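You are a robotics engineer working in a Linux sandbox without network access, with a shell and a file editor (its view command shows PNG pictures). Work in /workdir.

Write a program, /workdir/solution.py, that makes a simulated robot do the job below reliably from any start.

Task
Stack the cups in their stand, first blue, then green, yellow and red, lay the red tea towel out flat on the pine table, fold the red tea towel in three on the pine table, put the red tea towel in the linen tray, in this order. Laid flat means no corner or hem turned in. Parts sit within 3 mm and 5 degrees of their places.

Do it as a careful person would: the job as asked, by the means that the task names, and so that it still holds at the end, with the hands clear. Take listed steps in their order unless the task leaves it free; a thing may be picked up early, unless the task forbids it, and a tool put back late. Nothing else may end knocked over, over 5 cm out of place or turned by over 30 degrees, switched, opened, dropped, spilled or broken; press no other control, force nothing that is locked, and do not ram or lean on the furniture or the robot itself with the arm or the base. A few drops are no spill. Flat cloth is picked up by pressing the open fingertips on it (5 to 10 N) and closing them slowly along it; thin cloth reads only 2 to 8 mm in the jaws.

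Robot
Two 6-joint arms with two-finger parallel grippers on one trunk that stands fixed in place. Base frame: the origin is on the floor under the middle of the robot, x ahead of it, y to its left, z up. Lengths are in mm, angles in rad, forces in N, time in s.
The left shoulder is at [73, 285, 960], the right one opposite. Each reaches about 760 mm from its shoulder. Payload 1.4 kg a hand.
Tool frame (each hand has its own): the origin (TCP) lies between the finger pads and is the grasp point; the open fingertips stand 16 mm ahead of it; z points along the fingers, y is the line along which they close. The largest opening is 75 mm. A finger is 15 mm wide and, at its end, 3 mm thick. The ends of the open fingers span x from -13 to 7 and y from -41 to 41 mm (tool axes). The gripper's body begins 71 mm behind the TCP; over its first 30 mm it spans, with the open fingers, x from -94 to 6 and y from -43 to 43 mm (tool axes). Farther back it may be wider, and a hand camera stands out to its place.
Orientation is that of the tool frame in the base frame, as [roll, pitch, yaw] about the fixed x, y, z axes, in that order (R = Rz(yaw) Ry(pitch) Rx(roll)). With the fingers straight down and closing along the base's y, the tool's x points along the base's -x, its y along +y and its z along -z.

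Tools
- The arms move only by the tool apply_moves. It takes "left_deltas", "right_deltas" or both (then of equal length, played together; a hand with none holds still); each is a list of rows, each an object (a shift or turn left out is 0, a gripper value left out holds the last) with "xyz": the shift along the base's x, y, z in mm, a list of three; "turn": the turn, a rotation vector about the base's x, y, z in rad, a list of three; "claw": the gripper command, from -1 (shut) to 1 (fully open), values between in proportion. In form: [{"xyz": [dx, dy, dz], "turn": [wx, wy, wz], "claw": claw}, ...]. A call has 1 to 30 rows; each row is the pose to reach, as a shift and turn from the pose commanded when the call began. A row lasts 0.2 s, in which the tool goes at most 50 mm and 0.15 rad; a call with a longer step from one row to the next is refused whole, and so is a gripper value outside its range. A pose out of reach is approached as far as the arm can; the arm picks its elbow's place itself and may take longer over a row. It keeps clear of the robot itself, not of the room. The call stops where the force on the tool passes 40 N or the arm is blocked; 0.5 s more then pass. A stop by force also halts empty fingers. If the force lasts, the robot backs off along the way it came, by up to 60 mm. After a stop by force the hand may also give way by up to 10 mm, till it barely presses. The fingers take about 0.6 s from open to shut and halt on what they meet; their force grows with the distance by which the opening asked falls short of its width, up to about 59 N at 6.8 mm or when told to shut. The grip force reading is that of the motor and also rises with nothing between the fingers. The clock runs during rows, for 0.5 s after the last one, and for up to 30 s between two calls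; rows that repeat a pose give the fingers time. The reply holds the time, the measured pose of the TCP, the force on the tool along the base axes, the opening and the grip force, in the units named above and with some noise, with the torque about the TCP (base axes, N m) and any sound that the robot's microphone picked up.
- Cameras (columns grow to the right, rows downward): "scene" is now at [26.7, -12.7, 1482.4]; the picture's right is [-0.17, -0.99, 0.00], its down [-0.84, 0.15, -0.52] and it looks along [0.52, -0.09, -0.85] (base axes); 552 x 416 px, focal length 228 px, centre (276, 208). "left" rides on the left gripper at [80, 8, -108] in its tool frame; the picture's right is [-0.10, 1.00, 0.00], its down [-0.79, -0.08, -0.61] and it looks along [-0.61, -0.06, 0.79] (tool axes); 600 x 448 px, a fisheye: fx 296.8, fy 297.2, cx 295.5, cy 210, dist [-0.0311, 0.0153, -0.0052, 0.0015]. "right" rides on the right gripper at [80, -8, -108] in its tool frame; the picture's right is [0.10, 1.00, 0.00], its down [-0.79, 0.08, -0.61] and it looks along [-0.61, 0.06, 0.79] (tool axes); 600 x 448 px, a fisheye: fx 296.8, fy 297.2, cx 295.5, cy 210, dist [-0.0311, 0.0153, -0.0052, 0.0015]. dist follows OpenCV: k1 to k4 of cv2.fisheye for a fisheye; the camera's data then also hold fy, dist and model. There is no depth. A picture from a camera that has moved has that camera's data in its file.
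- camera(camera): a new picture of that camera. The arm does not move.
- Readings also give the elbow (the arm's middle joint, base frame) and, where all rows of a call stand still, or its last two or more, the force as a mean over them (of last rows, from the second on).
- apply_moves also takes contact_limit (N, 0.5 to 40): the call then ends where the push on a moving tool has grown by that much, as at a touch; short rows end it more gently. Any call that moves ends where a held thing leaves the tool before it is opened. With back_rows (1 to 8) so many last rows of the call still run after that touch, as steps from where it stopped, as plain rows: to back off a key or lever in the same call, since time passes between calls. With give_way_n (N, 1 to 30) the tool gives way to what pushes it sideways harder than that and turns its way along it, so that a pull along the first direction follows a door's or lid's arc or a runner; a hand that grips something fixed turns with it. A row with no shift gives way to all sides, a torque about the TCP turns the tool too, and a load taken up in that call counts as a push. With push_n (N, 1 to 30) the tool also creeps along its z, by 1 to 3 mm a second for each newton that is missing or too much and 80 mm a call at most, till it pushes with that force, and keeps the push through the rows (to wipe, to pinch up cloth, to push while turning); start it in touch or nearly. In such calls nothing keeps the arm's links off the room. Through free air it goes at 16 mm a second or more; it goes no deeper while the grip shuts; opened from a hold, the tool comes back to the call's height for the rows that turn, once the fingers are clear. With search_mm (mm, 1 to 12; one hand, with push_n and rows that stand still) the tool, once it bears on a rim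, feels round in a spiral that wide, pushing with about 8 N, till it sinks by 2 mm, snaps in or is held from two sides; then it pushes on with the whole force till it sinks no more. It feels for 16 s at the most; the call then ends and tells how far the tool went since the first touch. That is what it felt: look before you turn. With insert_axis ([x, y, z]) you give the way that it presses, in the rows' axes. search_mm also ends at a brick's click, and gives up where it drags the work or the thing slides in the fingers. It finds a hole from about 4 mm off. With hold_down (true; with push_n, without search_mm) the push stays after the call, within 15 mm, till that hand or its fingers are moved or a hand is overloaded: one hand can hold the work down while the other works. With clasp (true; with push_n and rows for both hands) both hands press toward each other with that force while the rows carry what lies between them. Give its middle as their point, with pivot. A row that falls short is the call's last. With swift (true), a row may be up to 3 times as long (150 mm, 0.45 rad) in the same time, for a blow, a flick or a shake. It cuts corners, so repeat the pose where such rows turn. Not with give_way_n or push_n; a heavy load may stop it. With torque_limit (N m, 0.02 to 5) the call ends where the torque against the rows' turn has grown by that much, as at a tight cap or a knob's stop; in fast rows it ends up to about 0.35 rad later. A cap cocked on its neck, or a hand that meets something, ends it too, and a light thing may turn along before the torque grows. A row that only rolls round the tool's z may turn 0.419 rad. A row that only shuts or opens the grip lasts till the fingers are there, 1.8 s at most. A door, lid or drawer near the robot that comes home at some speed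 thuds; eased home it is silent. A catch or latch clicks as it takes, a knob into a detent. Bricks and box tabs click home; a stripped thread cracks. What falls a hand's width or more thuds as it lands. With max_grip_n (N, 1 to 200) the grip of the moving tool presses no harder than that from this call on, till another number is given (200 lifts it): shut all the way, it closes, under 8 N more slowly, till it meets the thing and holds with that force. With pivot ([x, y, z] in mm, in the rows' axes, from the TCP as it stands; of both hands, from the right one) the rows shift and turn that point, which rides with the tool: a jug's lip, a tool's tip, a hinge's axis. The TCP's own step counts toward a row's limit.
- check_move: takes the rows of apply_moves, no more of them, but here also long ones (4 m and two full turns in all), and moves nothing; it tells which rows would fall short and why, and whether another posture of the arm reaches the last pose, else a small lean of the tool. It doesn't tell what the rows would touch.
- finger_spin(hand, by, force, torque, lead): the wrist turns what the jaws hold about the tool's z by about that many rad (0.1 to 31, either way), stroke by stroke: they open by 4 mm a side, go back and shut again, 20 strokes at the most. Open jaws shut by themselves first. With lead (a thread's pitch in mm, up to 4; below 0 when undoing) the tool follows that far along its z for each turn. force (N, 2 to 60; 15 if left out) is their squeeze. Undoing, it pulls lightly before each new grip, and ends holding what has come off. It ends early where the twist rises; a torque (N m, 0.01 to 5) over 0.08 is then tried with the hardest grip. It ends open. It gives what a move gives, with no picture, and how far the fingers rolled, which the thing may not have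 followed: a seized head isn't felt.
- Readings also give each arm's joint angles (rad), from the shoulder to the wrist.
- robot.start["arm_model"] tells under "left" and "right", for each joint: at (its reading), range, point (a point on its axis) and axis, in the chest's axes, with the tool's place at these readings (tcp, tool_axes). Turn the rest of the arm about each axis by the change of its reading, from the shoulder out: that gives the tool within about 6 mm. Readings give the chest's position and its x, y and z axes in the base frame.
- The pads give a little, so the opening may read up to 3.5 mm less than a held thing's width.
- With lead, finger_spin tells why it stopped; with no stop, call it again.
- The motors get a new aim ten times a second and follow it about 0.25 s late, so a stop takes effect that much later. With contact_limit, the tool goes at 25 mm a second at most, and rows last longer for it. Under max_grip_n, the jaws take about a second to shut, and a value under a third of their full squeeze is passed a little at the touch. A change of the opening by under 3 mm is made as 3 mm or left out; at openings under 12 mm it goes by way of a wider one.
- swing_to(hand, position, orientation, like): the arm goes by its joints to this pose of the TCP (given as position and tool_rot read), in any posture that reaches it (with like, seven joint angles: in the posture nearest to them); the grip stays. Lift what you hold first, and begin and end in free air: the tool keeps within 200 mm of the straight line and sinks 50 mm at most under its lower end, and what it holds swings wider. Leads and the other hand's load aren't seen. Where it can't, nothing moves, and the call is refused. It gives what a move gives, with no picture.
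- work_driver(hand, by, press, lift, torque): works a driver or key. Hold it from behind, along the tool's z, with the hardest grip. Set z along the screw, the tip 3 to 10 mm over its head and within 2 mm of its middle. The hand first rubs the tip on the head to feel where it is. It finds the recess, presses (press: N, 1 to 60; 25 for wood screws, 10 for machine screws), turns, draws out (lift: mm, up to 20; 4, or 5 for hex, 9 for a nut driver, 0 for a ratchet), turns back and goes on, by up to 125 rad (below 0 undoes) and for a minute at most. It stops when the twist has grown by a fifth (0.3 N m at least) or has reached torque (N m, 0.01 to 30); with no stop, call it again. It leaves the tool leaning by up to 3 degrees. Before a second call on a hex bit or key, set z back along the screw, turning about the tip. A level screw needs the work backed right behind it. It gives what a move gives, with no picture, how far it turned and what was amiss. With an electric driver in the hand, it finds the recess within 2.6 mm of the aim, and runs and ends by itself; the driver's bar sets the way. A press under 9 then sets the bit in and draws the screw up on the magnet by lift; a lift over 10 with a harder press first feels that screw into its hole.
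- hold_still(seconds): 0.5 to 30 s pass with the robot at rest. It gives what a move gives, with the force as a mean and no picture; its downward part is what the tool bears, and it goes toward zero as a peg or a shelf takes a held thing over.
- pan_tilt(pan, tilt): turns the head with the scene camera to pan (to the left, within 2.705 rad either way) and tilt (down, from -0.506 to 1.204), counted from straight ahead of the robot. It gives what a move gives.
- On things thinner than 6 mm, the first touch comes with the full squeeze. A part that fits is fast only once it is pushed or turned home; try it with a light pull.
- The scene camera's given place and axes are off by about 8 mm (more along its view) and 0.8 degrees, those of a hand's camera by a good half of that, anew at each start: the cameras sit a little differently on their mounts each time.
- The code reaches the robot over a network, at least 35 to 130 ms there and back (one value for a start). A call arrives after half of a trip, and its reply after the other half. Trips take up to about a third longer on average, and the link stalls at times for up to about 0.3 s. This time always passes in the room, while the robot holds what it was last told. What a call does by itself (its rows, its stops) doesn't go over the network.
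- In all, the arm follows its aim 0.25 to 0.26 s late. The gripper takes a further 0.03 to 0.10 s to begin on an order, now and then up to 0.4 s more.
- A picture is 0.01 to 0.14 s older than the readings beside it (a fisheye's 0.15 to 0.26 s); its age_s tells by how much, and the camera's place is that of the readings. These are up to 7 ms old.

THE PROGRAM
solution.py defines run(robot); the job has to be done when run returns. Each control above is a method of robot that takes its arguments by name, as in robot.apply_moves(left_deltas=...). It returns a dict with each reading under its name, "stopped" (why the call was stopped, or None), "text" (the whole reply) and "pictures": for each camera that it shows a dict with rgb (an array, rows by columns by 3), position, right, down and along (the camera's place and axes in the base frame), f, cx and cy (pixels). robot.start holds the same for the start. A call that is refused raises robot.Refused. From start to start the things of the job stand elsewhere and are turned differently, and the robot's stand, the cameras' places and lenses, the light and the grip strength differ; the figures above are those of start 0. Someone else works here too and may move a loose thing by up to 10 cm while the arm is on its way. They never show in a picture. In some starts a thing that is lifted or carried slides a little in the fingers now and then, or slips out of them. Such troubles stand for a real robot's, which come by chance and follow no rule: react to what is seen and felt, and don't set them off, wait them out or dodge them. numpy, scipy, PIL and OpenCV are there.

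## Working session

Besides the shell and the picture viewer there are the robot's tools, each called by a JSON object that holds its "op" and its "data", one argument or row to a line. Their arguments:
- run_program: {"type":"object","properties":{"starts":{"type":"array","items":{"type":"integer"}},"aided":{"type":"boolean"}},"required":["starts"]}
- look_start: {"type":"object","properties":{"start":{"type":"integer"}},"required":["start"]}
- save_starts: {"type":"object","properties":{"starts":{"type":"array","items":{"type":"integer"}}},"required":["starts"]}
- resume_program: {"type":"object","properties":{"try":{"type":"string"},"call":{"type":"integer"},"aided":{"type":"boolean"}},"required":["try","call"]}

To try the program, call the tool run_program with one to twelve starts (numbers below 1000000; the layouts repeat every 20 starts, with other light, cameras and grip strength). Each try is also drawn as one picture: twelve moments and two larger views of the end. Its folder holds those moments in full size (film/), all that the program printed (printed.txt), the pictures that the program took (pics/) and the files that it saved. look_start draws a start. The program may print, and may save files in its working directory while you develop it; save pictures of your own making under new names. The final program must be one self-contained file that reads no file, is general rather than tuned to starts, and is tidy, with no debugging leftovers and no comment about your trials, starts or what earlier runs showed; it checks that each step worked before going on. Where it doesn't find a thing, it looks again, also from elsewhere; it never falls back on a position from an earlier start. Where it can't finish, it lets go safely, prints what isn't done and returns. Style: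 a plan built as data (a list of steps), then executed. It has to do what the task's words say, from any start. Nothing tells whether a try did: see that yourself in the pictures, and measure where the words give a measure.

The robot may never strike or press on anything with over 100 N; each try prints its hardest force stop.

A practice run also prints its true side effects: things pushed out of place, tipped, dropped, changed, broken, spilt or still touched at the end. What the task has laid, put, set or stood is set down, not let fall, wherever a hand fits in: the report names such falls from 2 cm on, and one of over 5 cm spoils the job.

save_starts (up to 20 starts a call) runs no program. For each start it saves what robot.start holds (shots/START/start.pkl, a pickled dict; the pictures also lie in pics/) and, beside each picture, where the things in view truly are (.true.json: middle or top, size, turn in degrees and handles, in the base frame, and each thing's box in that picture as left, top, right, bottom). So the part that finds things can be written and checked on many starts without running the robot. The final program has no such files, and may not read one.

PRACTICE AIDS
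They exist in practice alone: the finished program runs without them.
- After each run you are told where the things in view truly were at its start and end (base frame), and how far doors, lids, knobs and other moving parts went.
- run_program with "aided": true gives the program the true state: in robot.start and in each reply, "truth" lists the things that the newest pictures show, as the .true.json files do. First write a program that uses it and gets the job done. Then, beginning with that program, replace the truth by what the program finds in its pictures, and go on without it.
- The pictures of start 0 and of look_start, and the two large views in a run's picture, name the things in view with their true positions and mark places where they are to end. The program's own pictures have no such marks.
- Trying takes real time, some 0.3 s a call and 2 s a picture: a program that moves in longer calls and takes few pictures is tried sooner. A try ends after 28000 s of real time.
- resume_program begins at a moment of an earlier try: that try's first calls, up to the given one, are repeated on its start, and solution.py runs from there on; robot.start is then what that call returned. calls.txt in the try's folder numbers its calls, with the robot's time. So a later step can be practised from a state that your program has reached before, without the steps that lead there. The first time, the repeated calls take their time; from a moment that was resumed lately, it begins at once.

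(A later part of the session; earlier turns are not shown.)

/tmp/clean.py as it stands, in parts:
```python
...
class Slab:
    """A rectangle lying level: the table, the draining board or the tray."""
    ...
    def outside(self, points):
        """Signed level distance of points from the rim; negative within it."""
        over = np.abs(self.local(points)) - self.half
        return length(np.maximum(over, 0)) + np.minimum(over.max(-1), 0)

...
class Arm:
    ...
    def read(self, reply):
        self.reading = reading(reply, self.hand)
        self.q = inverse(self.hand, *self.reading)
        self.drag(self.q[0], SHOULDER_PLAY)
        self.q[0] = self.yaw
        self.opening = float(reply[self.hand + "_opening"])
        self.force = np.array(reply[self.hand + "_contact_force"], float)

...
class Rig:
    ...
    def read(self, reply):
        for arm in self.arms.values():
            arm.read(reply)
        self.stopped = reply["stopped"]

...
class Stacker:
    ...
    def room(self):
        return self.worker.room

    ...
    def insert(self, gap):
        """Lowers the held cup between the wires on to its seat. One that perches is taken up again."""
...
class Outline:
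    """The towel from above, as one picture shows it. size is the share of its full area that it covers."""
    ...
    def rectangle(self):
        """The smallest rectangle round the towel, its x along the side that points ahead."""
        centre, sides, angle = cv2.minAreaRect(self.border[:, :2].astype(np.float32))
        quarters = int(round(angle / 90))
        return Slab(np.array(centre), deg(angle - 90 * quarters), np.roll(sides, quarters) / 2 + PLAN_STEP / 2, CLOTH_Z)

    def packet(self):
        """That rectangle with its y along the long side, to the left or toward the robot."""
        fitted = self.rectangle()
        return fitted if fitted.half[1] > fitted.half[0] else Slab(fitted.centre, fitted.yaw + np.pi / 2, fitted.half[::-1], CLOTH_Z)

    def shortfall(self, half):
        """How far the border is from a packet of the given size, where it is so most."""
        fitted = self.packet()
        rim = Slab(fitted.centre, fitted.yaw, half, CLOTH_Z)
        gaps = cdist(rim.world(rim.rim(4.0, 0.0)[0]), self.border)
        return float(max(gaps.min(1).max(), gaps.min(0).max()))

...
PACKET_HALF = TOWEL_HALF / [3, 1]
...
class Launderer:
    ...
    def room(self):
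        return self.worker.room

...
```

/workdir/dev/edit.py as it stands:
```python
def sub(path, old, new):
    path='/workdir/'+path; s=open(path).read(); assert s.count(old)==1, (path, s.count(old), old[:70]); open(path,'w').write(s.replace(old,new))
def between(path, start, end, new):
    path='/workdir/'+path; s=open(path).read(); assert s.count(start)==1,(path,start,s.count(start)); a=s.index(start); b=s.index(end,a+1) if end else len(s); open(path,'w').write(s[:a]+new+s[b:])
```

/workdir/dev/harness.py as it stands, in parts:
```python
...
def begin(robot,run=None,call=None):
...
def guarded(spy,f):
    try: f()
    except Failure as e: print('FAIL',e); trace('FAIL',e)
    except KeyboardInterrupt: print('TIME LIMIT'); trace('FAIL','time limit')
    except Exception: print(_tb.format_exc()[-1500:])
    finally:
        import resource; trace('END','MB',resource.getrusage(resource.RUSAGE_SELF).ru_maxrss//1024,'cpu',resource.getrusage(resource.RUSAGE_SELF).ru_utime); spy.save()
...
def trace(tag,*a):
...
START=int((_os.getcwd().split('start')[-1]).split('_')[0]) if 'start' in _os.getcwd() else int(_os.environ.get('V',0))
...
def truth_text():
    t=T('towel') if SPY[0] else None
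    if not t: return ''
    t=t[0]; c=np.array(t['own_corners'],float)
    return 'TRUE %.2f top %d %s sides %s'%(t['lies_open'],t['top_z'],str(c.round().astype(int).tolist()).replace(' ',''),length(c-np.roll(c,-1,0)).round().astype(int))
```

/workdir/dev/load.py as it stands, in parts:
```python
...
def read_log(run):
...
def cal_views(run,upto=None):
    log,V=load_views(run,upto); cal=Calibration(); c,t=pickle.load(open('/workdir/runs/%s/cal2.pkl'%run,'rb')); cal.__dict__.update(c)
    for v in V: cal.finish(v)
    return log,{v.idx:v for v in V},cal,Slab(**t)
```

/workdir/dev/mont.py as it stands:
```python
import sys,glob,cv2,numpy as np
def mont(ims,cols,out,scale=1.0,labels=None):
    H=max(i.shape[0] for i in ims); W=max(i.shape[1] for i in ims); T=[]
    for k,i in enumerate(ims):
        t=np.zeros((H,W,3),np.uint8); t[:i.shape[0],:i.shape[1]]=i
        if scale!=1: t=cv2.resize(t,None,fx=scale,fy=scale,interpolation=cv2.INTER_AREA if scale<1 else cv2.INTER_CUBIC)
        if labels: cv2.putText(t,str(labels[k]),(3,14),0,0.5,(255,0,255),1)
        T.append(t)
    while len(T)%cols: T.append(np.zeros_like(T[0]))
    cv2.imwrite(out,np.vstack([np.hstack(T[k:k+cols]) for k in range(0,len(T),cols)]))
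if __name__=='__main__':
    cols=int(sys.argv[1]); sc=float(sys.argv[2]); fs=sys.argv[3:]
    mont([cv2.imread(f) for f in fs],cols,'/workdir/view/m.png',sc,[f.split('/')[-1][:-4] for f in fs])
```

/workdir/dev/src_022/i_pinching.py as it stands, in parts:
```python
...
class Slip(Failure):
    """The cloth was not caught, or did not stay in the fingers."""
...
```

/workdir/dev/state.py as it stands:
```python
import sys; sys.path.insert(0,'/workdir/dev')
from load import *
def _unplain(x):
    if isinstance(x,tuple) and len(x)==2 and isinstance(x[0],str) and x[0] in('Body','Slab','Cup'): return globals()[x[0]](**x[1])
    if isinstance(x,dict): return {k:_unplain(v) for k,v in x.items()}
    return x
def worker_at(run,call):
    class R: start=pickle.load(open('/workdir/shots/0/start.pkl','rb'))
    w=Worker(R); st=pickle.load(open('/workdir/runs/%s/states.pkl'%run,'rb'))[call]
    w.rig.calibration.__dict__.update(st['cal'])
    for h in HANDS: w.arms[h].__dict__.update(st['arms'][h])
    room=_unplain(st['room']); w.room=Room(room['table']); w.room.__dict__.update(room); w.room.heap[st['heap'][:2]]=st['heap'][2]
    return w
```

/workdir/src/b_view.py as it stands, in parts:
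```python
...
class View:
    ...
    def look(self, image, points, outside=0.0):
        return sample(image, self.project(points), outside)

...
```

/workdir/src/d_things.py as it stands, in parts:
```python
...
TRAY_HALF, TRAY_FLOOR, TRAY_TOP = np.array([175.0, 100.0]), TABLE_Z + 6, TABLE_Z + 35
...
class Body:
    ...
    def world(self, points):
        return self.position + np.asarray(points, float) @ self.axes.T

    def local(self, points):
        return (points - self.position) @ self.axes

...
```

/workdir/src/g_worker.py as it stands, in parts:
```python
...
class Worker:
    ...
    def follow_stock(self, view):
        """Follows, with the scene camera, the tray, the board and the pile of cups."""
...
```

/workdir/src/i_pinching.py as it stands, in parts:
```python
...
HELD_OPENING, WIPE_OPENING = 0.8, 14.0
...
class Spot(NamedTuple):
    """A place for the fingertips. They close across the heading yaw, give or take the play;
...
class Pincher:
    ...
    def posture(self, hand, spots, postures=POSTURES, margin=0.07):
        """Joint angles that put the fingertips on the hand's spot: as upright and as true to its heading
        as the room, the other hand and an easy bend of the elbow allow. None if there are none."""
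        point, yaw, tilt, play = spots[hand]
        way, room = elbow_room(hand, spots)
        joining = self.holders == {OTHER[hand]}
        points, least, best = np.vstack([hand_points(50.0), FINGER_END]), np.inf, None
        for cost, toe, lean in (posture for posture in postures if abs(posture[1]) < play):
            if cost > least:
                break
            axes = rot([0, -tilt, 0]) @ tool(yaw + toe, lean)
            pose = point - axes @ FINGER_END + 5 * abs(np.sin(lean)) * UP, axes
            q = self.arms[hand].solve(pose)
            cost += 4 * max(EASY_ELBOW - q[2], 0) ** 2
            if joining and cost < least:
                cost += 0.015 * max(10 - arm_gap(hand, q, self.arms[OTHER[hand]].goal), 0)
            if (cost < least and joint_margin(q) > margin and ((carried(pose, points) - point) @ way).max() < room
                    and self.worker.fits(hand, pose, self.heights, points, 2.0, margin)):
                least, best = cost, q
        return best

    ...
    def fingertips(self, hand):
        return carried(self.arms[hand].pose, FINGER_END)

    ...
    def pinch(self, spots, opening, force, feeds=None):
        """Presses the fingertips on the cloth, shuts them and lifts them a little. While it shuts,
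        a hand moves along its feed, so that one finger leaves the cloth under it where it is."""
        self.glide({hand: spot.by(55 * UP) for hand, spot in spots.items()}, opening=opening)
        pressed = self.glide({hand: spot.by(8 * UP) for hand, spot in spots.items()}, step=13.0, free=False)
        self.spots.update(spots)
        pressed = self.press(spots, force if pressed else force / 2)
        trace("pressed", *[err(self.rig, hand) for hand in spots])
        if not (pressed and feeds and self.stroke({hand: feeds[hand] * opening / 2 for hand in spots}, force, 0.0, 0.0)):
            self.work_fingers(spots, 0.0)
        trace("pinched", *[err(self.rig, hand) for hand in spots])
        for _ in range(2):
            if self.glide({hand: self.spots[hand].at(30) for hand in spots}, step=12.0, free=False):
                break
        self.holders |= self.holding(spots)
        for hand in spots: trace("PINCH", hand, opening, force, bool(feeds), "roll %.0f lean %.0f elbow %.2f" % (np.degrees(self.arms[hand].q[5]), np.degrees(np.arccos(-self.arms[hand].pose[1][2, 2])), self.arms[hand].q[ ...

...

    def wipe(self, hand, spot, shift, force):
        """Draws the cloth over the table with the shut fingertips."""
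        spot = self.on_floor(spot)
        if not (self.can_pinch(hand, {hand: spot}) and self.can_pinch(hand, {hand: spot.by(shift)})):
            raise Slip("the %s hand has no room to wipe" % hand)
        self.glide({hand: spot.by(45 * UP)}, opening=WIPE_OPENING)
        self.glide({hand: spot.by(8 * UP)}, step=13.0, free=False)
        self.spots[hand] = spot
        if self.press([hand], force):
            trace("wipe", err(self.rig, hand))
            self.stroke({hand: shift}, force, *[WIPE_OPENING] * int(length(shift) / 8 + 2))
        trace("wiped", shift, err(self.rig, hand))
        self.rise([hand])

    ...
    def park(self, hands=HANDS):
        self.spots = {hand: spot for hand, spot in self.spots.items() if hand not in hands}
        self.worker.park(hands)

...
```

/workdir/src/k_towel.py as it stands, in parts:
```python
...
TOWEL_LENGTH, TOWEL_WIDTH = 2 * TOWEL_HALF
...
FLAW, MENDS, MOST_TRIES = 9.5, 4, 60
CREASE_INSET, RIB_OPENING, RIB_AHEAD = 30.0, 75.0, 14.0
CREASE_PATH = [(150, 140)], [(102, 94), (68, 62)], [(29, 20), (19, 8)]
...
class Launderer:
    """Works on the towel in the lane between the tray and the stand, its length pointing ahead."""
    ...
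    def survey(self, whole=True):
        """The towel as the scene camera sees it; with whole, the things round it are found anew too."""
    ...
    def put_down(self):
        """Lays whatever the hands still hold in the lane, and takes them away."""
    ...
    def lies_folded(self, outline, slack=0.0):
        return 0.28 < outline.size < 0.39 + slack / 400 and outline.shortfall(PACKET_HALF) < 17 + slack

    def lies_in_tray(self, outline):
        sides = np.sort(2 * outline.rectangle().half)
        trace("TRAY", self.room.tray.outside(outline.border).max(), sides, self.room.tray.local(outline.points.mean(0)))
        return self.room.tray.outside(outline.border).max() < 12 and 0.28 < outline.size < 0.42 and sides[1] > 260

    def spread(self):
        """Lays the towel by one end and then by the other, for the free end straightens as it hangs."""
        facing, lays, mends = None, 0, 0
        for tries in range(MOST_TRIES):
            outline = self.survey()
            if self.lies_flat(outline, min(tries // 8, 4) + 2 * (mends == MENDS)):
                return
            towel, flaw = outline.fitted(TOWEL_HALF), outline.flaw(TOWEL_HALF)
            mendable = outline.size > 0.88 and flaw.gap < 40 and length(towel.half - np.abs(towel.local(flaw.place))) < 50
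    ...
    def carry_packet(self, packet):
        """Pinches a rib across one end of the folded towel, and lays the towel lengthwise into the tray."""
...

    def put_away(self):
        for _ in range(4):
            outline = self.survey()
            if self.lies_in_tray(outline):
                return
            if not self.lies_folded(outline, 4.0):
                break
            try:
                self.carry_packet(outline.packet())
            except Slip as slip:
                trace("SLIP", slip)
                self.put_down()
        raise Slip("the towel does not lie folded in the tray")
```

```bash
cd /workdir; sed -i 's/cost += 0.015 \* max(10 - arm_gap/cost += 0.03 * max(10 - arm_gap/' src/i_pinching.py; cat dev/intray.py; python3 dev/intray.py 042; grep -h -E "TRAY|smooth" runs/042_start15[3-9]/trace.txt runs/042_start1[67]*/trace.txt | grep -B2 TRAY | grep -v "^--" | cut -c1-200 | tail -70
```

```text
# intray.py RUN : packet before, hanging, and in the tray
import sys,re; sys.path.insert(0,'/workdir/dev')
from load import *
ims=[];lab=[]
for d in sorted(glob.glob('/workdir/runs/%s_*'%sys.argv[1])):
    run=d.split('/')[-1]; L=open(d+'/trace.txt').read().splitlines()
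    if len(sys.argv)>2 and run.split('start')[1] not in sys.argv[2:]: continue
    k=[i for i,l in enumerate(L) if 'DONE fold' in l]
    if not k: continue
    a=int(L[k[-1]].split()[0]); log,V,cal,table=cal_views(run,set(range(a,a+40))); S=[v for v in V.values() if not v.fisheye]
    def plan(v,c,z):
        ys=np.arange(c[1]+190,c[1]-190,-1.); xs=np.arange(c[0]+190,c[0]-190,-1.)
        g=np.dstack([*np.meshgrid(xs,ys,indexing='ij'),np.full((len(xs),len(ys)),z)]); px=v.project(g).astype(np.float32)
        im=cv2.remap(v.rgb[...,::-1],px[...,0],px[...,1],cv2.INTER_CUBIC).copy(); t=[t for t in v.truth or [] if 'towel' in t['name']]
        for k,c in enumerate(t[0]['own_corners'] if t else []):
            p=(int((ys[0]-c[1])),int((xs[0]-c[0]))); cv2.circle(im,p,3,(255,255,0),1); cv2.putText(im,'%d z%d'%(k,c[2]-740),(p[0]+3,p[1]-3),0,0.4,(255,255,0),1)
        ims.append(im); lab.append('%s %d'%(run[-3:],v.idx)+(' %.2f top %d'%(t[0]['lies_open'],t[0]['top_z']) if t else ''))
    area=Slab(table.centre,table.yaw,table.half+30,CLOTH_Z)
    plan(S[0],Outline(S[0],area).rectangle().centre,745.)
    for v in S[2:4]: ims.append(cv2.resize(v.rgb[40:330,0:290,::-1],(380,380),interpolation=cv2.INTER_CUBIC)); lab.append('%d'%v.idx)
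    plan(S[-1],table.centre+[-35,365],752.)
mont(ims,4,'/workdir/view/m.png',1,lab)
397 844s smooth pos [718.5 167.7 762.8] err [ 0.8 -3.3  2.2] rot [-0.2 -0.3 -0.4] F [-3.2 -0.3  6.5] open 1.9 pos [717.6 -55.2 762.9] err [-0.7  6.2  2.3] rot [0.7 0.2 0.4] F [2.2 1.6 3.8] open 2.8
398 845s smoothed pos [712.6 187.8 757.5] err [-5.1 -7.3 -3.1] rot [-1.3  1.6 -0.4] F [ 2.5 -3.2  7.8] open 48.0 pos [714.5 -77.3 761.2] err [-3.8  8.3  0.6] rot [1.  0.8 0.2] F [6.8 4.8 4.2] open 48.
435 913s TRAY 338.64 [158.7 302.7] [-102.6 -288.9]
449 949s smooth pos [483.  357.  771.3] err [6.4 0.2 3.3] rot [ 0.  -1.7  0.2] F [0.8 0.6 3.1] open 4.0
450 951s smoothed pos [434.5 357.5 767.9] err [ 6.5  0.5 -0.2] rot [ 0.2 -1.4  0.6] F [3.7 0.7 4.1] open 74.7
453 957s TRAY -8.71 [165.9 321.8] [11.9  0.7]
319 699s smooth pos [654.6 120.2 757.8] err [-2.8 -1.5 -5. ] rot [-0.1  1.  -0.4] F [-4.3 -0.1  4.2] open 2.2 pos [655.9 -97.4 764. ] err [-0.8  0.4  1.4] rot [ 0.  -0.1  0.1] F [-6.2 -1.1  5.4] open 
320 701s smoothed pos [655.6 134.4 757.6] err [ -1.9 -13.8  -5.3] rot [-1.6  0.3 -1.7] F [ 4.1 -4.   3.1] open 52.7 pos [ 656.8 -109.   762.4] err [ 0.  15.3 -0.2] rot [ 1.3 -0.7  1.5] F [4.6 4.4 2.6]
351 751s TRAY 324.86 [164.9 303.4] [ -24.7 -275.2]
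364 783s smooth pos [381.5 308.9 768.8] err [3.3 0.8 0.8] rot [ 0.1 -0.9 -0.2] F [-0.1 -0.1  6.3] open 3.7
365 784s smoothed pos [340.9 311.6 770.7] err [11.5  3.   2.7] rot [ 0.6 -2.2  0.4] F [3.1 0.1 6. ] open 74.7
368 790s TRAY -12.15 [163.  321.3] [-0.5  1.3]
283 607s smooth pos [655.7 110.8 764. ] err [-1.1 -0.3  1.4] rot [-0.2 -0.   0. ] F [ 0.4 -1.6  6.1] open 2.5 pos [ 655.7 -108.8  760. ] err [-1.1  2.4 -2.6] rot [0.8 0.1 0.5] F [2.8 3.1 3.9] open 2.3
284 608s smoothed pos [654.3 123.  760.3] err [ -2.4 -14.   -2.3] rot [-1.3 -0.3 -1.4] F [ 2.2 -3.9  2.3] open 51.1 pos [ 655.1 -119.9  760.2] err [-1.7 17.2 -2.3] rot [ 1.8 -0.7  2.2] F [3.1 5.6 3. ]
315 662s TRAY 330.82 [160.  314.4] [ -24.1 -272.3]
328 697s smooth pos [384.8 306.2 771.5] err [ 7.4 -1.3  3.5] rot [-0.1 -1.6  0.1] F [-1.4 -1.4  5.6] open 3.6
329 698s smoothed pos [344.4 308.5 772.9] err [15.7  0.7  4.9] rot [ 0.3 -2.8  0.5] F [ 4.  -0.4  5.9] open 74.8
332 705s TRAY -15.01 [161.7 315.6] [-1.5  2.5]
338 764s smooth pos [705.5 168.2 760.7] err [-1.2 -1.9 -1.2] rot [-0.4  0.4 -0.5] F [ 2.2 -2.2  3.6] open 2.8 pos [705.1 -42.  761.3] err [-0.4  2.8  0.7] rot [0.7 0.3 0.3] F [-0.2  1.1  5.7] open 2.8
339 765s smoothed pos [705.  180.8 761.4] err [ -1.7 -17.7  -0.6] rot [-1.5 -0.6 -2.4] F [ 3.  -4.8  4.3] open 56.8 pos [698.7 -62.5 758.2] err [-6.8 10.7 -2.4] rot [1.  1.7 0.6] F [3.5 3.5 5. ] open 
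388 852s TRAY 333.46 [163.2 303.8] [ -77.6 -277.6]
401 887s smooth pos [438.3 358.9 770.8] err [9.7 1.  2.8] rot [ 0.2 -2.3  0.1] F [ 0.6 -0.9  6.9] open 4.4
402 889s smoothed pos [391.8 360.5 771.9] err [12.   2.3  3.8] rot [ 0.4 -2.5  0.5] F [2.7 0.6 4.7] open 74.8
405 895s TRAY 3.0 [165.6 317.9] [19.7  6.2]
285 599s smooth pos [705.8  65.4 763. ] err [ 1.1 -7.   2. ] rot [-1.4 -0.1 -0.4] F [ 0.2 -1.4  4.1] open 2.6 pos [ 701.7 -140.   757.2] err [-3.4  3.  -4.4] rot [0.6 1.1 1. ] F [-4.3  0.7  2.8] open 
286 600s smoothed pos [700.8  91.8 758.8] err [-3.9 -8.6 -2.2] rot [-0.7  0.5 -0.8] F [ 3.6 -3.4  3. ] open 56.2 pos [ 702.5 -164.2  754.3] err [-2.6  6.9 -7.2] rot [1.2 0.9 0.9] F [3.5 2.  3.3] open 
317 652s TRAY 346.93 [163.1 305.6] [ -90.2 -289.6]
330 688s smooth pos [437.  256.2 771.1] err [10.1 -1.9  3.1] rot [-0.5 -2.   0.3] F [ 3.1 -0.8  4.9] open 4.4
331 690s smoothed pos [378.2 259.4 768.4] err [0.1 1.2 0.4] rot [ 0.4 -0.1  0.1] F [3.1 0.3 0.7] open 74.7
334 696s TRAY 4.67 [165.6 270.2] [ 2.4 16.9]
362 795s smooth pos [656.5 133.1 763.4] err [-0.1 -2.2  4.3] rot [-0.7 -0.2 -0.4] F [ 0.9 -2.1  3.6] open 2.1 pos [ 653.9 -101.5  760. ] err [-2.   1.9 -2.2] rot [0.5 0.3 0.6] F [-0.3  0.2  4. ] open 
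363 797s smoothed pos [659.9 147.7 761.5] err [ 3.4 -9.4  2.5] rot [-1.1 -1.3 -1.2] F [ 4.  -3.5  3.9] open 43.4 pos [ 653.1 -118.   757.4] err [-2.7  7.3 -4.9] rot [ 1.3 -0.3  0.4] F [3.5 2.8 3. ] op
403 867s TRAY 343.23 [157.2 311.9] [ -24.4 -287. ]
416 900s smooth pos [398.7 308.  779. ] err [24.  1. 11.] rot [-0.  -5.4  0.6] F [ 1.5 -0.8  8.4] open 4.4
417 901s smoothed pos [347.7 309.8 775.2] err [21.7  2.7  7.2] rot [ 0.4 -4.2  1. ] F [ 3.8 -0.2  7.1] open 74.6
420 907s TRAY 15.67 [167.4 327.5] [28.8  9.4]
433 938s smooth pos [380.5 307.9 772.1] err [8.1 0.9 4.1] rot [ 0.3 -2.1 -0.2] F [-1.3 -0.9  7.4] open 4.4
434 939s smoothed pos [348.1 311.7 775. ] err [24.5  4.8  7. ] rot [ 1.1 -5.2  0.6] F [4.5 0.6 7.2] open 74.6
437 946s TRAY 0.62 [155.5 270.3] [-13.   23.6]
341 696s smooth pos [702.9 227.5 767.9] err [ 2.7 -0.7  5.7] rot [ 0.  -0.6  0.1] F [-2.1 -0.5  5.4] open 2.0 pos [699.9  13.6 765.1] err [1.2 5.6 4.5] rot [ 1.3 -0.1  0.2] F [4.3 3.8 5.5] open 2.0
342 697s smoothed pos [701.3 253.8 761.8] err [ 1.2 -1.9 -0.4] rot [-0.1 -0.4 -1. ] F [-1.3 -1.8  4.7] open 54.7 pos [695.5  -9.3 763.6] err [-3.3 10.2  3. ] rot [1.3 0.6 0.3] F [4.8 4.5 5.4] open 55.
372 745s TRAY 310.97 [162.3 304.1] [ -93.2 -260. ]
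385 776s smooth pos [488.  412.8 775. ] err [12.  -0.9  7. ] rot [-0.5 -2.1  0.3] F [-2.4 -1.   7.8] open 5.3
386 778s smoothed pos [441.2 417.6 775.8] err [14.   3.7  7.9] rot [ 0.2 -2.2  0.2] F [4.2 0.7 6.5] open 74.8
389 784s TRAY 20.34 [159.4 323.4] [25.3 25.7]
403 820s smooth pos [491.2 414.8 780.7] err [15.5  2.  12.7] rot [-0.  -3.9 -0.3] F [ 0.4 -0.3  7.5] open 4.8
404 821s smoothed pos [444.3 419.2 774.2] err [17.4  6.5  6.3] rot [ 0.6 -4.1  0.3] F [3.4 0.6 2.9] open 74.8
407 827s TRAY 14.35 [165.7 305.7] [40.3 25.3]
528 1122s smooth pos [701.2 222.2 763.6] err [ 1.  -2.8  1.3] rot [-0.3 -0.1  0.1] F [-2.8 -1.1  6.1] open 2.4 pos [700.1  15.9 765.4] err [1.3 4.8 4.9] rot [ 1.  -0.4  0.3] F [2.6 3.5 4.2] open 2.0
529 1123s smoothed pos [703.4 250.  762.4] err [ 3.3 -4.   0.1] rot [-0.3 -0.5 -1.1] F [ 4.3 -0.8  3.6] open 58.0 pos [695.2  -8.7 763. ] err [-3.5  9.2  2.4] rot [0.9 0.5 0.6] F [3.9 5.1 6. ] open 58
558 1168s TRAY 315.17 [162.3 303.7] [ -96.3 -263.5]
571 1199s smooth pos [483.5 416.2 774.2] err [9.2 2.  6.2] rot [-0.1 -1.7  0.2] F [0.4 0.9 7.7] open 3.9
572 1200s smoothed pos [441.6 419.8 776.5] err [16.1  5.3  8.5] rot [ 0.5 -3.   0.7] F [3.1 1.4 7.1] open 74.8
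575 1206s TRAY -0.92 [164.7 312. ] [16.9 16.2]
371 829s smooth pos [707.1 192.6 766. ] err [ 1.8 -0.5  4.5] rot [-0.1 -0.4 -0. ] F [-1.1 -1.7  5.7] open 1.8 pos [704.9 -27.2 759.6] err [ 0.2  0.6 -1. ] rot [ 0.2  0.3 -0.3] F [2.1 1.3 4.7] open 2.0
372 830s smoothed pos [705.8 215.  760.3] err [ 0.5 -5.1 -1.2] rot [-0.5 -0.3 -0.9] F [ 3.4 -2.   3.4] open 53.4 pos [701.4 -49.7 757.8] err [-3.3  5.1 -2.8] rot [ 0.7  1.4 -0.2] F [5.6 4.5 3.6] open 
403 879s TRAY 368.21 [164.3 300.2] [ -71.8 -316.2]
416 912s smooth pos [434.6 411.1 771.8] err [6.5 1.3 3.8] rot [ 0.1 -1.4  0.2] F [1.5 0.  6.3] open 4.0
417 913s smoothed pos [394.2 414.7 774.1] err [14.8  4.5  6.1] rot [ 0.9 -2.8  0.7] F [4.8 0.5 4.3] open 74.8
420 919s TRAY -9.75 [162.7 316.6] [-0.3  3.8]
683 1421s smooth pos [654.3 197.1 761. ] err [-1.9 -0.2 -2.2] rot [-0.1  0.7 -0.3] F [ 5.5 -1.3  3.9] open 2.1 pos [650.5  -9.7 761.2] err [-1.2  5.3  0.2] rot [ 0.5 -0.1  0.5] F [-3.2 -1.6  4.9] open
684 1422s smoothed pos [655.3 215.4 760.3] err [ -0.9 -10.5  -3. ] rot [-1.   0.1 -1.4] F [ 0.8 -2.8  4.7] open 57.4 pos [648.6 -29.9 761. ] err [-3.1 13.8 -0.1] rot [ 0.9 -0.2  1.7] F [3.9 3.7 0.4] o
715 1473s TRAY 357.37 [160.9 302.7] [ -27.9 -305.9]
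347 750s smooth pos [662.  276.3 762.3] err [ 0.5 -1.4 -0.5] rot [-0.2  0.  -0. ] F [ 1.8 -0.7  5.6] open 2.3 pos [659.8  57.9 764.1] err [1.1 4.6 3.5] rot [ 0.9 -0.1  0.4] F [2.  1.3 5.6] open 2.0
348 752s smoothed pos [662.6 297.3 761.6] err [ 1.1 -6.5 -1.2] rot [-0.7 -0.2 -0.6] F [-4.6 -2.8  3.6] open 51.9 pos [657.2  37.  764. ] err [-1.4  9.8  3.4] rot [1.2 0.2 0.5] F [5.  6.  5.4] open 51.
386 814s TRAY 330.86 [160.4 316. ] [ -63.5 -273.5]
399 845s smooth pos [438.7 463.9 776.7] err [10.1  1.6  8.7] rot [ 0.1 -2.4  0.2] F [ 2.3 -0.6  7.9] open 3.9
400 847s smoothed pos [399.1 470.3 779.8] err [19.2  7.5 11.8] rot [ 1.4 -4.3  0.9] F [4.2 1.2 7.8] open 74.9
403 852s TRAY 3.0 [166.3 320.4] [15.4 12.6]
```

View /workdir/view/m.png

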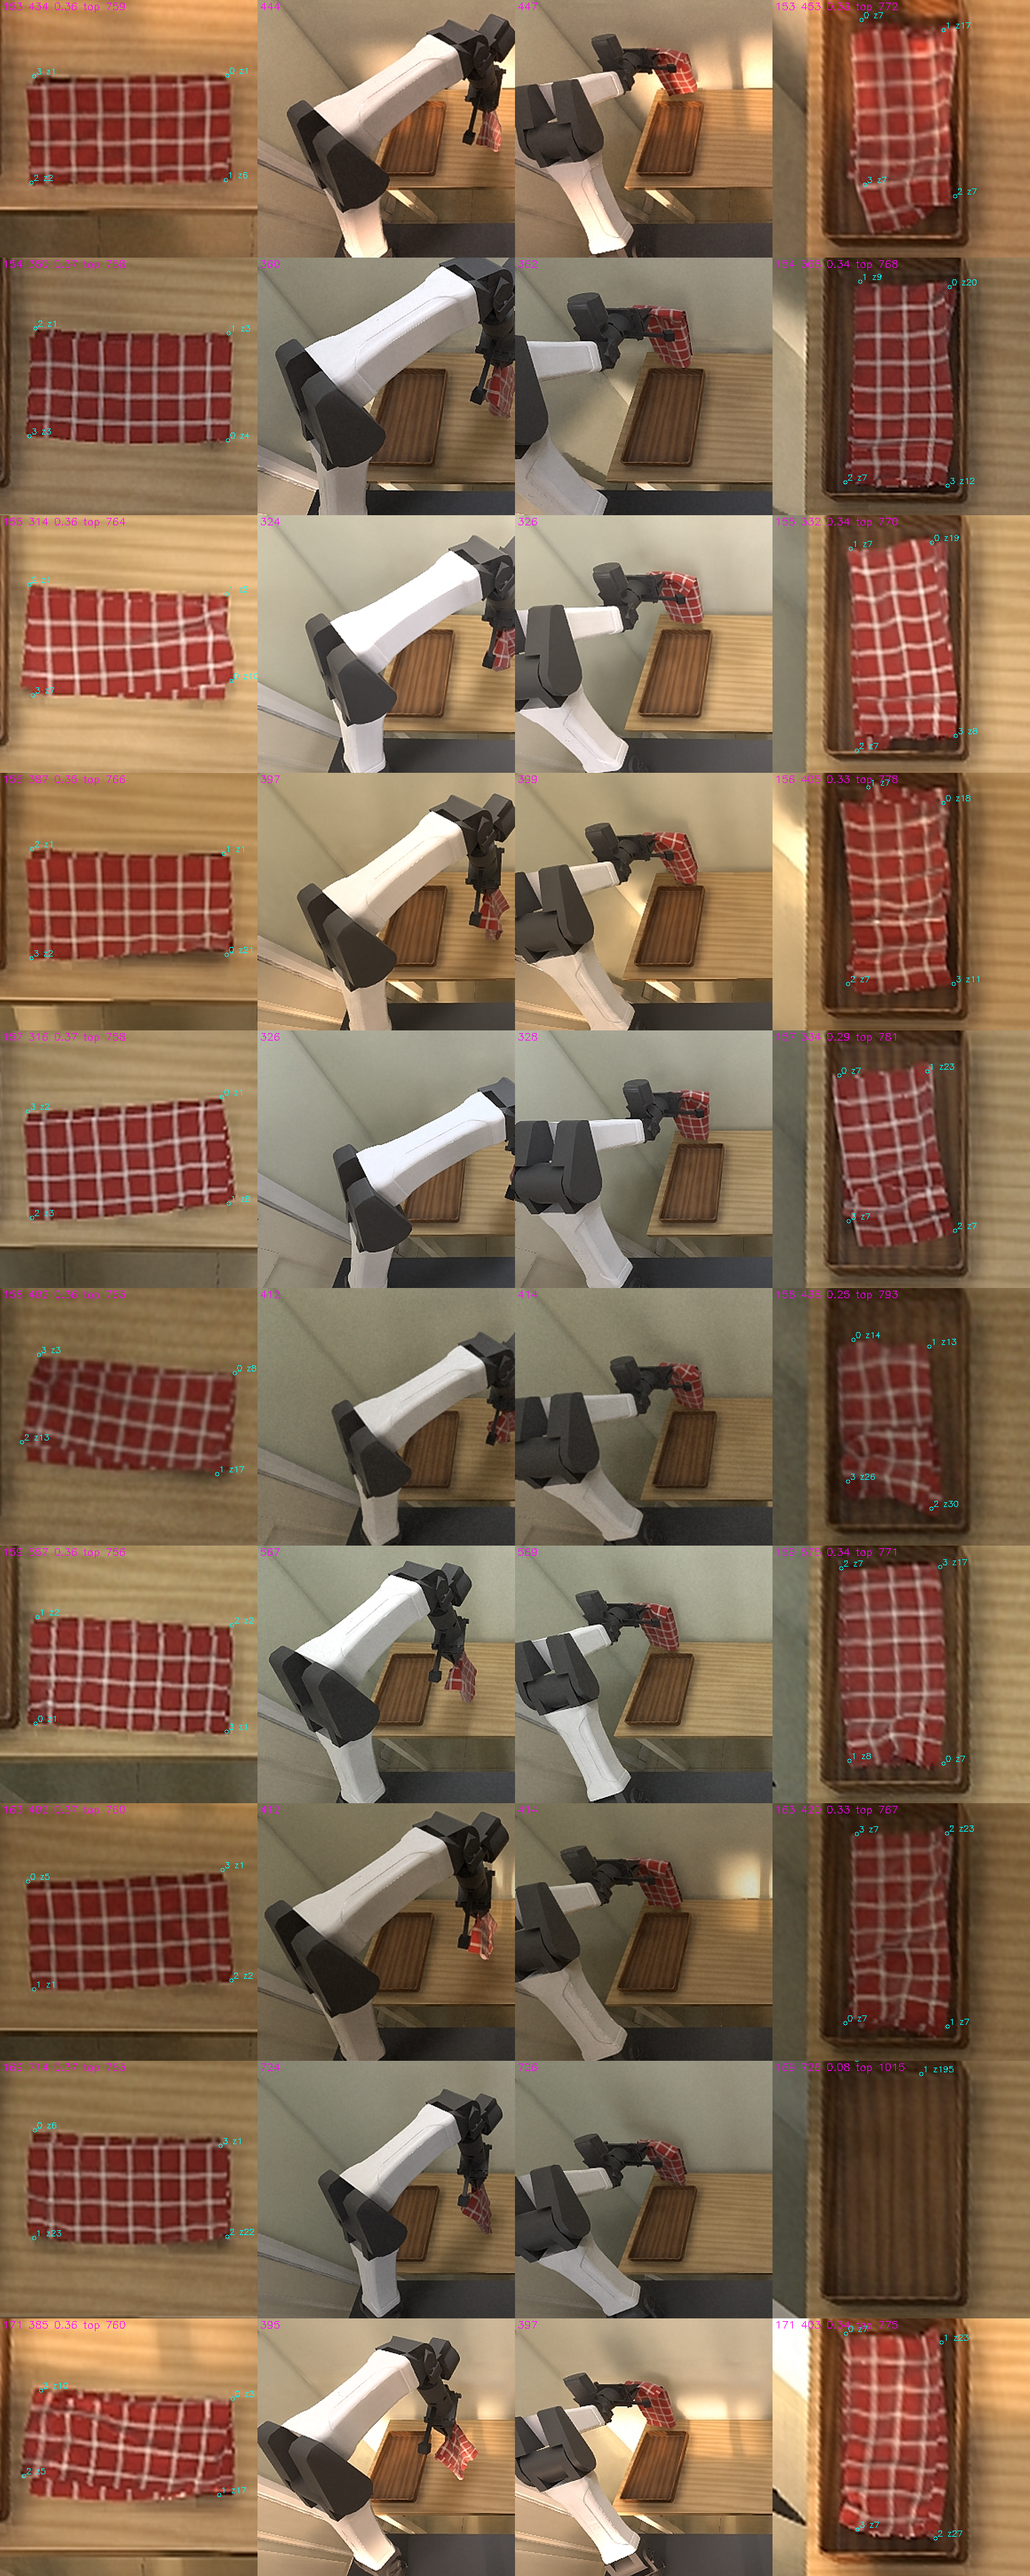

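```bash
cd /workdir; ls runs/042_start157/film | tail -4; python3 - <<'E'
import cv2,glob,sys
sys.path.insert(0,'dev')
from load import *
ims=[];lab=[]
for s,calls in ((157,(334,)),(153,(453,)),(158,(420,422,)),(159,(389,391,)),(156,(405,)),(171,(403,))):
    log=read_log('042_start%d'%s)
    for n in calls:
        e=log[n]
        for name,p in e[2]['pictures'].items():
            im=p['rgb'][...,::-1]
            if name=='scene': im=cv2.resize(im[130:290,90:250],(480,480),interpolation=cv2.INTER_CUBIC)
            else: im=cv2.resize(im[:,76:524],(480,480))
            ims.append(im.copy()); lab.append('%d %d'%(s,n))
mont(ims,4,'/workdir/view/m.png',1,lab)
E
```

```text
08_545s.png
09_609s.png
10_653s.png
11_696s.png
```

View /workdir/view/m.png

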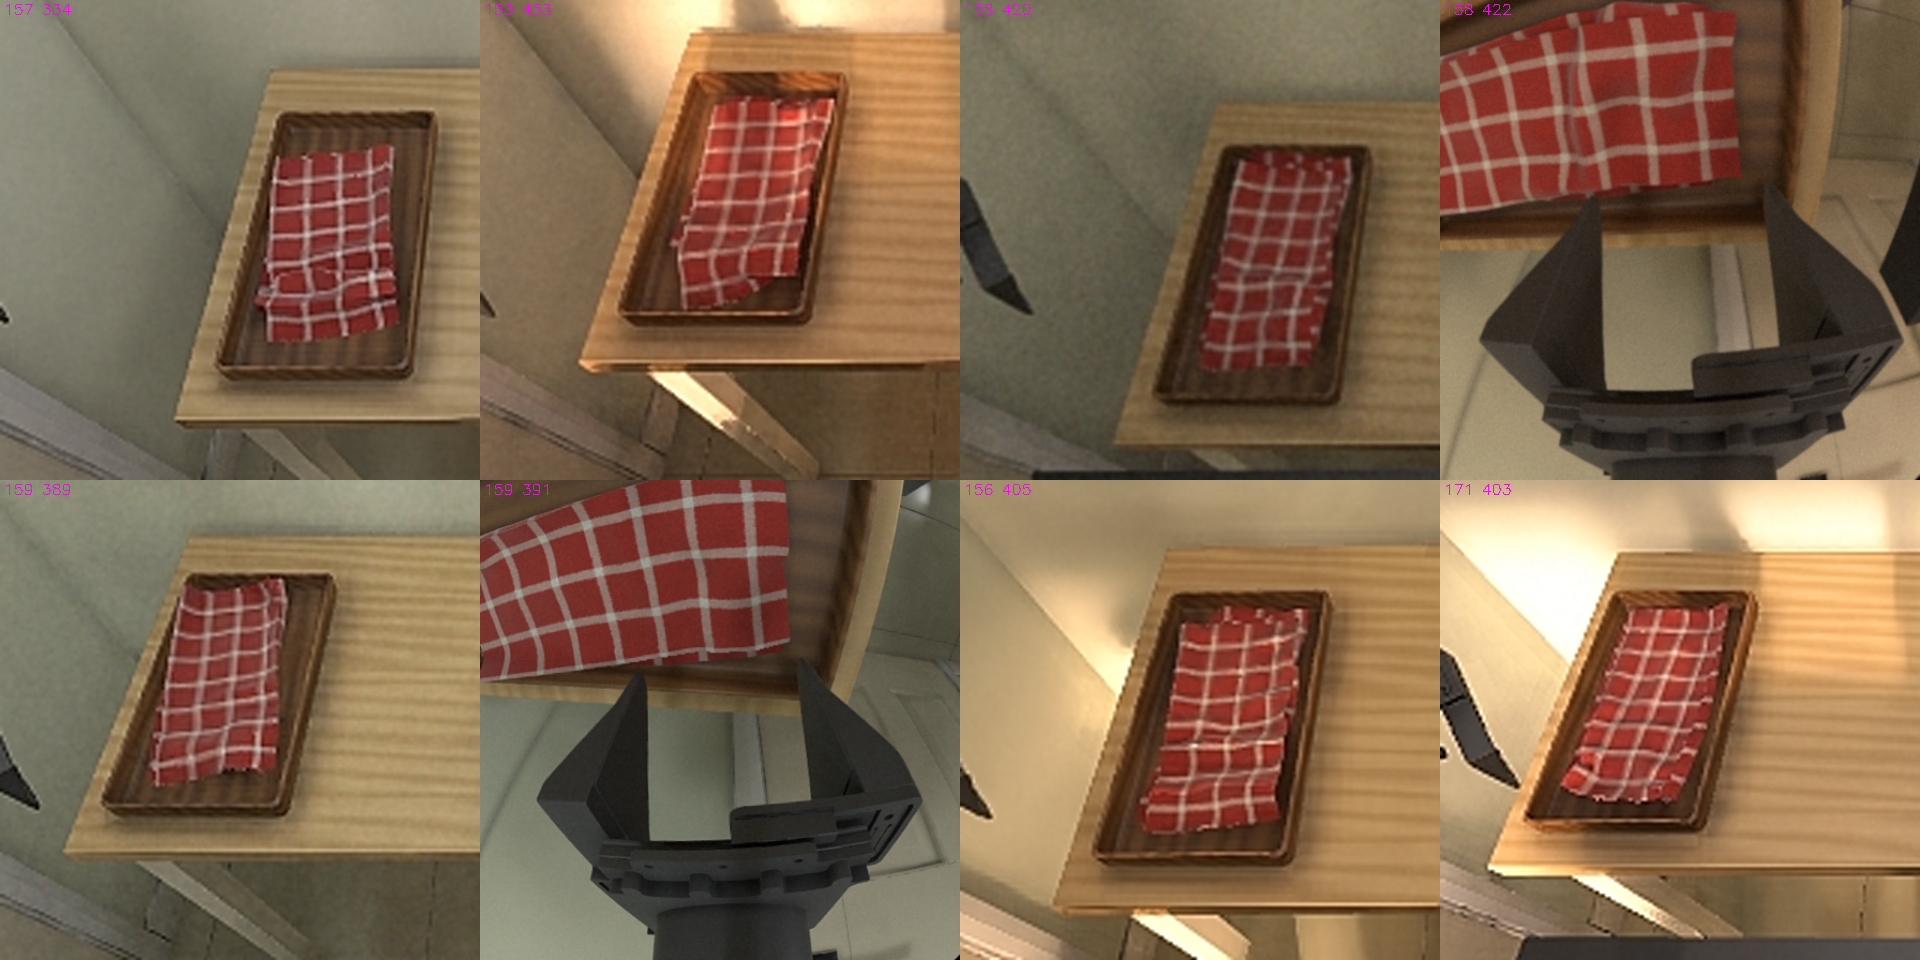

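```bash
cd /workdir; cat dev/e15.py; cat dev/build.sh; grep -n "class Slab" -A48 src/c_calibration.py; grep -n "TRAY_" src/c_calibration.py src/d_things.py | head
```

```text
CASES={139:('032_start139',119,'yellow',2),131:('032_start131',112,'yellow',1),138:('032_start138',62,'blue',1),103:('031_start103',133,'green',2)}
def run(robot):
    run_,call,colour,gap=CASES[START]
    spy,w=begin(robot,run_,call)
    def f():
        s=Stacker(w,None); cup=upright(w.room.cups[colour]); arm=s.arm
        grip=(cup.local(arm.pose[0])*[1,0,1],HANDLE_GRIP[1]); s.held=colour,grip,HANDLE_WIDTHS
        if GRIPN: w.rig.call([{'right':(arm.aim,-1.0)}]*2,{'max_grip_n':GRIPN})
        print('opening',arm.opening,'cup',cup.position.round(),np.degrees(cup.yaw).round())
        w.rig.move('right',shifted(arm.pose,30*UP),step=10.0)
        try:
            w.travel('right',pose_on(w.room.seat(gap,HOVER+10),grip),without={colour},load=load_of(grip))
            v=w.rig.look('right'); held=s.see_held(v); print('held',held.match,grip_of(held,v.tool)[0],np.degrees(turn_of(grip_of(held,v.tool)[1]@grip[1].T)))
            return
        except Slip as e: print(e,arm.pose[0].round())
        w.rig.robot.hold_still(seconds=2); w.park(); w.rig.look('scene')
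        print([(t['centre'],t['tilt']) for t in T('stacking')])
    guarded(spy,f)
#!/bin/bash
# build.sh experiment.py... : sources + harness + experiment
cd /workdir; cat src/[a-y]*.py dev/harness.py "$@" > solution.py; python3 -m py_compile solution.py && wc -l solution.py
10:class Slab:
11-    """A rectangle lying level: the table, the draining board or the tray."""
12-    centre: np.ndarray
13-    yaw: float
14-    half: np.ndarray
15-    top: float
16-
17-    def local(self, points):
18-        return ((np.asarray(points, float) - at_height(self.centre, 0)) @ rot_z(self.yaw))[..., :2]
19-
20-    def world(self, points, z=None):
21-        points = np.asarray(points, float)
22-        flat = np.concatenate([points, np.zeros(points.shape[:-1] + (1,))], -1)
23-        return flat @ rot_z(self.yaw).T + at_height(self.centre, self.top if z is None else z)
24-
25-    def outside(self, points):
26-        """Signed level distance of points from the rim; negative within it."""
27-        over = np.abs(self.local(points)) - self.half
28-        return length(np.maximum(over, 0)) + np.minimum(over.max(-1), 0)
29-
30-    def rim(self, step, trim=10.0):
31-        """Local points along the four sides, and the outward direction at each."""
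32-        points, outward = [], []
33-        for axis in (0, 1):
34-            along = np.arange(trim - self.half[1 - axis], self.half[1 - axis] - trim, step)
35-            for sign in (1, -1):
36-                normal = np.eye(2)[axis] * sign
37-                points.append(normal * self.half + along[:, None] * np.eye(2)[1 - axis])
38-                outward.append(np.tile(normal, (len(along), 1)))
39-        return np.vstack(points), np.vstack(outward)
40-
41-    def grid(self, step, inset=0.0):
42-        spans = [np.arange(inset - h, h - inset + 0.01, step) for h in self.half]
43-        return self.world(np.stack(np.meshgrid(*spans, indexing="ij"), -1))
44-
45-
46-def best_rectangle(view, image, centre, span, half, z, yaws, step=4.0):
47-    """The rectangle of the given size whose rim shows the strongest steps in the image."""
48-    size = np.round(np.asarray(half) / step).astype(int)
49-    best = (-np.inf, None)
50-    for yaw in yaws:
51-        area = Slab(centre, yaw, np.asarray(span, float), z)
52-        grid = area.grid(step)
53-        plan = view.look(image, grid)
54-        seen = ndimage.minimum_filter(view.look(view.clear, grid), 3)
55-        score = 0
56-        for axis in (0, 1):
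57-            steps = np.minimum(length(np.gradient(plan, axis=axis)), 0.1) * seen
58-            lines = ndimage.uniform_filter1d(steps, 2 * size[1 - axis], 1 - axis, mode="constant")
src/d_things.py:13:TRAY_HALF, TRAY_FLOOR, TRAY_TOP = np.array([175.0, 100.0]), TABLE_Z + 6, TABLE_Z + 35
src/d_things.py:33:TRAY_HULL = np.vstack([rings(((12, 2), (12, 34)), 16) + corner for corner in box((163, -163), (88, -88), [0])])
src/d_things.py:523:    tray = find_slab(view, dark * brown, table, TRAY_HALF, (TRAY_FLOOR + TRAY_TOP) / 2)
src/d_things.py:529:        return outline_marks(view, -view.light, clear, body.world(TRAY_HULL), reach, 0.15, 120)
src/d_things.py:533:    clearly = body.match * view.sees(body.world(TRAY_HULL)).mean() > least
src/d_things.py:534:    return Slab(body.position[:2], body.yaw, TRAY_HALF, TRAY_TOP) if clearly else None
```

```bash
cd /workdir; cat > dev/traystat.py <<'E'
import sys,re; sys.path.insert(0,'/workdir/dev')
from state import *
for d in sorted(sum([glob.glob('/workdir/runs/%s_*'%p) for p in sys.argv[1:]],[])):
    run=d.split('/')[-1]; L=open(d+'/trace.txt').read().splitlines()
    calls=[int(l.split()[0]) for l in L if ' TRAY ' in l and float(l.split()[3])<60]
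    if not calls: continue
    log,V,cal,table=cal_views(run,set(calls))
    for n in calls:
        w=worker_at(run,n); tray=w.room.tray; v=V[n]
        o=Outline(v,Slab(tray.centre,tray.yaw,tray.half+60,TRAY_FLOOR+10)); loc=tray.local(o.border)
        t=[t for t in v.truth or [] if 'towel' in t['name']]; tt=[t for t in v.truth or [] if 'tray' in t['name']]
        print(run,n,'out %.0f size %.2f'%(tray.outside(o.border).max(),o.size),np.sort(2*o.rectangle().half).round(),'short %.0f'%o.shortfall(PACKET_HALF),'x',loc[:,0].min().round(),loc[:,0].max().round(),'y',loc[:,1].min().round(),loc[:,1].max().round(),t and t[0]['lies_open'],tt and (np.array(tt[0]['top'][:2])-tray.centre).round(),tt and np.array(tt[0]['top'][:2]).round())
E
python3 dev/traystat.py 039 040 041 042
```

```text
039_start141 315 out -2 size 0.37 [168. 315.] short 16 x -152.0 161.0 y -83.0 98.0 0.36 [-1. -2.] [480. 245.]
039_start142 532 out -2 size 0.38 [180. 313.] short 21 x -145.0 163.0 y -82.0 98.0 0.37 [-1. -1.] [480. 345.]
039_start143 524 out -8 size 0.32 [164. 307.] short 20 x -161.0 145.0 y -76.0 92.0 0.33 [ 1. -4.] [480. 395.]
039_start145 327 out -6 size 0.37 [171. 321.] short 19 x -157.0 161.0 y -78.0 94.0 0.37 [2. 1.] [430. 295.]
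039_start147 359 out -8 size 0.34 [160. 315.] short 18 x -147.0 167.0 y -76.0 84.0 0.34 [-3. -2.] [430. 395.]
039_start150 432 out 14 size 0.33 [183. 315.] short 38 x -117.0 189.0 y -74.0 112.0 0.31 [-18.   1.] [411. 396.]
042_start153 453 out -16 size 0.31 [160. 314.] short 34 x -159.0 153.0 y -82.0 76.0 0.33 [ 0. -0.] [530. 345.]
042_start154 368 out -14 size 0.34 [160. 315.] short 17 x -161.0 149.0 y -86.0 80.0 0.34 [-2. -2.] [430. 295.]
042_start155 332 out -11 size 0.33 [158. 311.] short 18 x -164.0 149.0 y -86.0 78.0 0.34 [-2. -1.] [430. 295.]
042_start156 405 out -8 size 0.33 [162. 312.] short 24 x -143.0 167.0 y -82.0 82.0 0.33 [-3. -2.] [480. 345.]
042_start157 334 out -3 size 0.28 [161. 264.] short 33 x -138.0 135.0 y -80.0 97.0 0.29 [-3. -2.] [480. 245.]
042_start158 420 out 4 size 0.34 [160. 320.] short 22 x -139.0 179.0 y -76.0 82.0 0.33 [ 0. -1.] [430. 295.]
042_start158 437 out -8 size 0.25 [151. 264.] short 52 x -154.0 105.0 y -62.0 92.0 0.25 [-0. -1.] [431. 295.]
042_start159 389 out 8 size 0.33 [156. 316.] short 18 x -143.0 183.0 y -78.0 106.0 0.32 [-1. -8.] [530. 395.]
042_start159 407 out 2 size 0.28 [161. 300.] short 49 x -115.0 177.0 y -76.0 102.0 0.28 [-2. -8.] [528. 395.]
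042_start159 575 out -10 size 0.34 [161. 306.] short 18 x -145.0 159.0 y -72.0 90.0 0.34 [-1. -7.] [528. 396.]
042_start163 420 out -14 size 0.32 [159. 309.] short 19 x -161.0 146.0 y -80.0 81.0 0.33 [-1. -3.] [480. 395.]
042_start171 403 out -10 size 0.34 [162. 313.] short 18 x -145.0 165.0 y -76.0 86.0 0.34 [-3. -6.] [480. 445.]
```

```bash
cd /workdir; cat > /tmp/ed.py <<'E'
import sys; sys.path.insert(0,'/workdir/dev')
from edit import *
between('src/k_towel.py','    def lies_in_tray(self, outline):','    def spread(self):','''    def lies_in_tray(self, outline, slack=0.0):
        trace("TRAY", self.room.tray.outside(outline.border).max(), outline.size, 2 * outline.packet().half, outline.shortfall(PACKET_HALF), truth_text())
        return (self.room.tray.outside(outline.border).max() < slack and outline.shortfall(PACKET_HALF) < 25 + slack
                and 2 * outline.packet().half[1] > TOWEL_WIDTH - 8 - slack)

''')
between('src/k_towel.py','    def put_away(self):',None,'''    def draw_straight(self, outline):
        """Draws the towel in the tray toward the near wall by its end, which pulls out what is left
        of the rib; False if there is no room for that."""
        tray = self.room.tray
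        border, middle = tray.local(outline.border), tray.local(outline.points[tray.local(outline.points)[:, 0] < -60])
        side = np.clip(middle[:, 1].mean(), -15, 15) if len(middle) else 0.0
        end = border[(np.abs(border[:, 1] - side) < 45) & (border[:, 0] < 0), 0].max(initial=-TRAY_HALF[0])
        way = np.array([14 - TRAY_HALF[0] - end, -side / 2])
        trace("draw", end, side, way)
        if way[0] > -6:
            return False
        self.hands.wipe("left", Spot(tray.world([end + 18, side]), tray.yaw), tray.world(way) - tray.world([0, 0]), DRAW_FORCE, RIB_OPENING)
        self.hands.park()
        return True

    def put_away(self):
        for _ in range(3):
            outline = self.survey()
            if self.room.tray.outside(outline.points.mean(0)) < 0 or not self.lies_folded(outline, 4.0):
                break
            try:
                self.carry_packet(outline.packet())
            except Slip as slip:
                trace("SLIP", slip)
                self.put_down()
        for slack in (0.0, 2.0, 4.0):
            view = self.rig.look("scene")
            self.worker.follow_stock(view)
            outline = self.outline(view, replace(self.room.tray, half=TRAY_HALF + 60, top=TRAY_FLOOR + 10))
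            if outline and self.lies_in_tray(outline, slack):
                return
            if not outline or outline.shortfall(PACKET_HALF) > 60 or slack == 4 or not self.draw_straight(outline):
                break
        raise Slip("the towel does not lie folded in the tray")
''')
sub('src/k_towel.py','CREASE_INSET, RIB_OPENING, RIB_AHEAD = 30.0, 75.0, 14.0','CREASE_INSET, RIB_OPENING, RIB_AHEAD, DRAW_FORCE = 30.0, 75.0, 14.0, 6.0')
sub('src/i_pinching.py','''    def wipe(self, hand, spot, shift, force):
        """Draws the cloth over the table with the shut fingertips."""''','''    def wipe(self, hand, spot, shift, force, opening=WIPE_OPENING):
        """Draws the cloth along with the fingertips."""''')
sub('src/i_pinching.py','opening=WIPE_OPENING)\n        self.glide','opening=opening)\n        self.glide')
sub('src/i_pinching.py','*[WIPE_OPENING] * int','*[opening] * int')
E
python3 /tmp/ed.py; cat > dev/e17.py <<'E'
CASES={157:('042_start157',334),158:('042_start158',420),159:('042_start159',389),153:('042_start153',453)}
def run(robot):
    spy,w=begin(robot,*CASES[START])
    def f():
        l=Launderer(w); l.put_away(); print('ok')
    guarded(spy,f)
E
dev/build.sh dev/e17.py; ls runs | tail -3
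```

```text
2969 solution.py
042_start169
042_start171
042_start180
```

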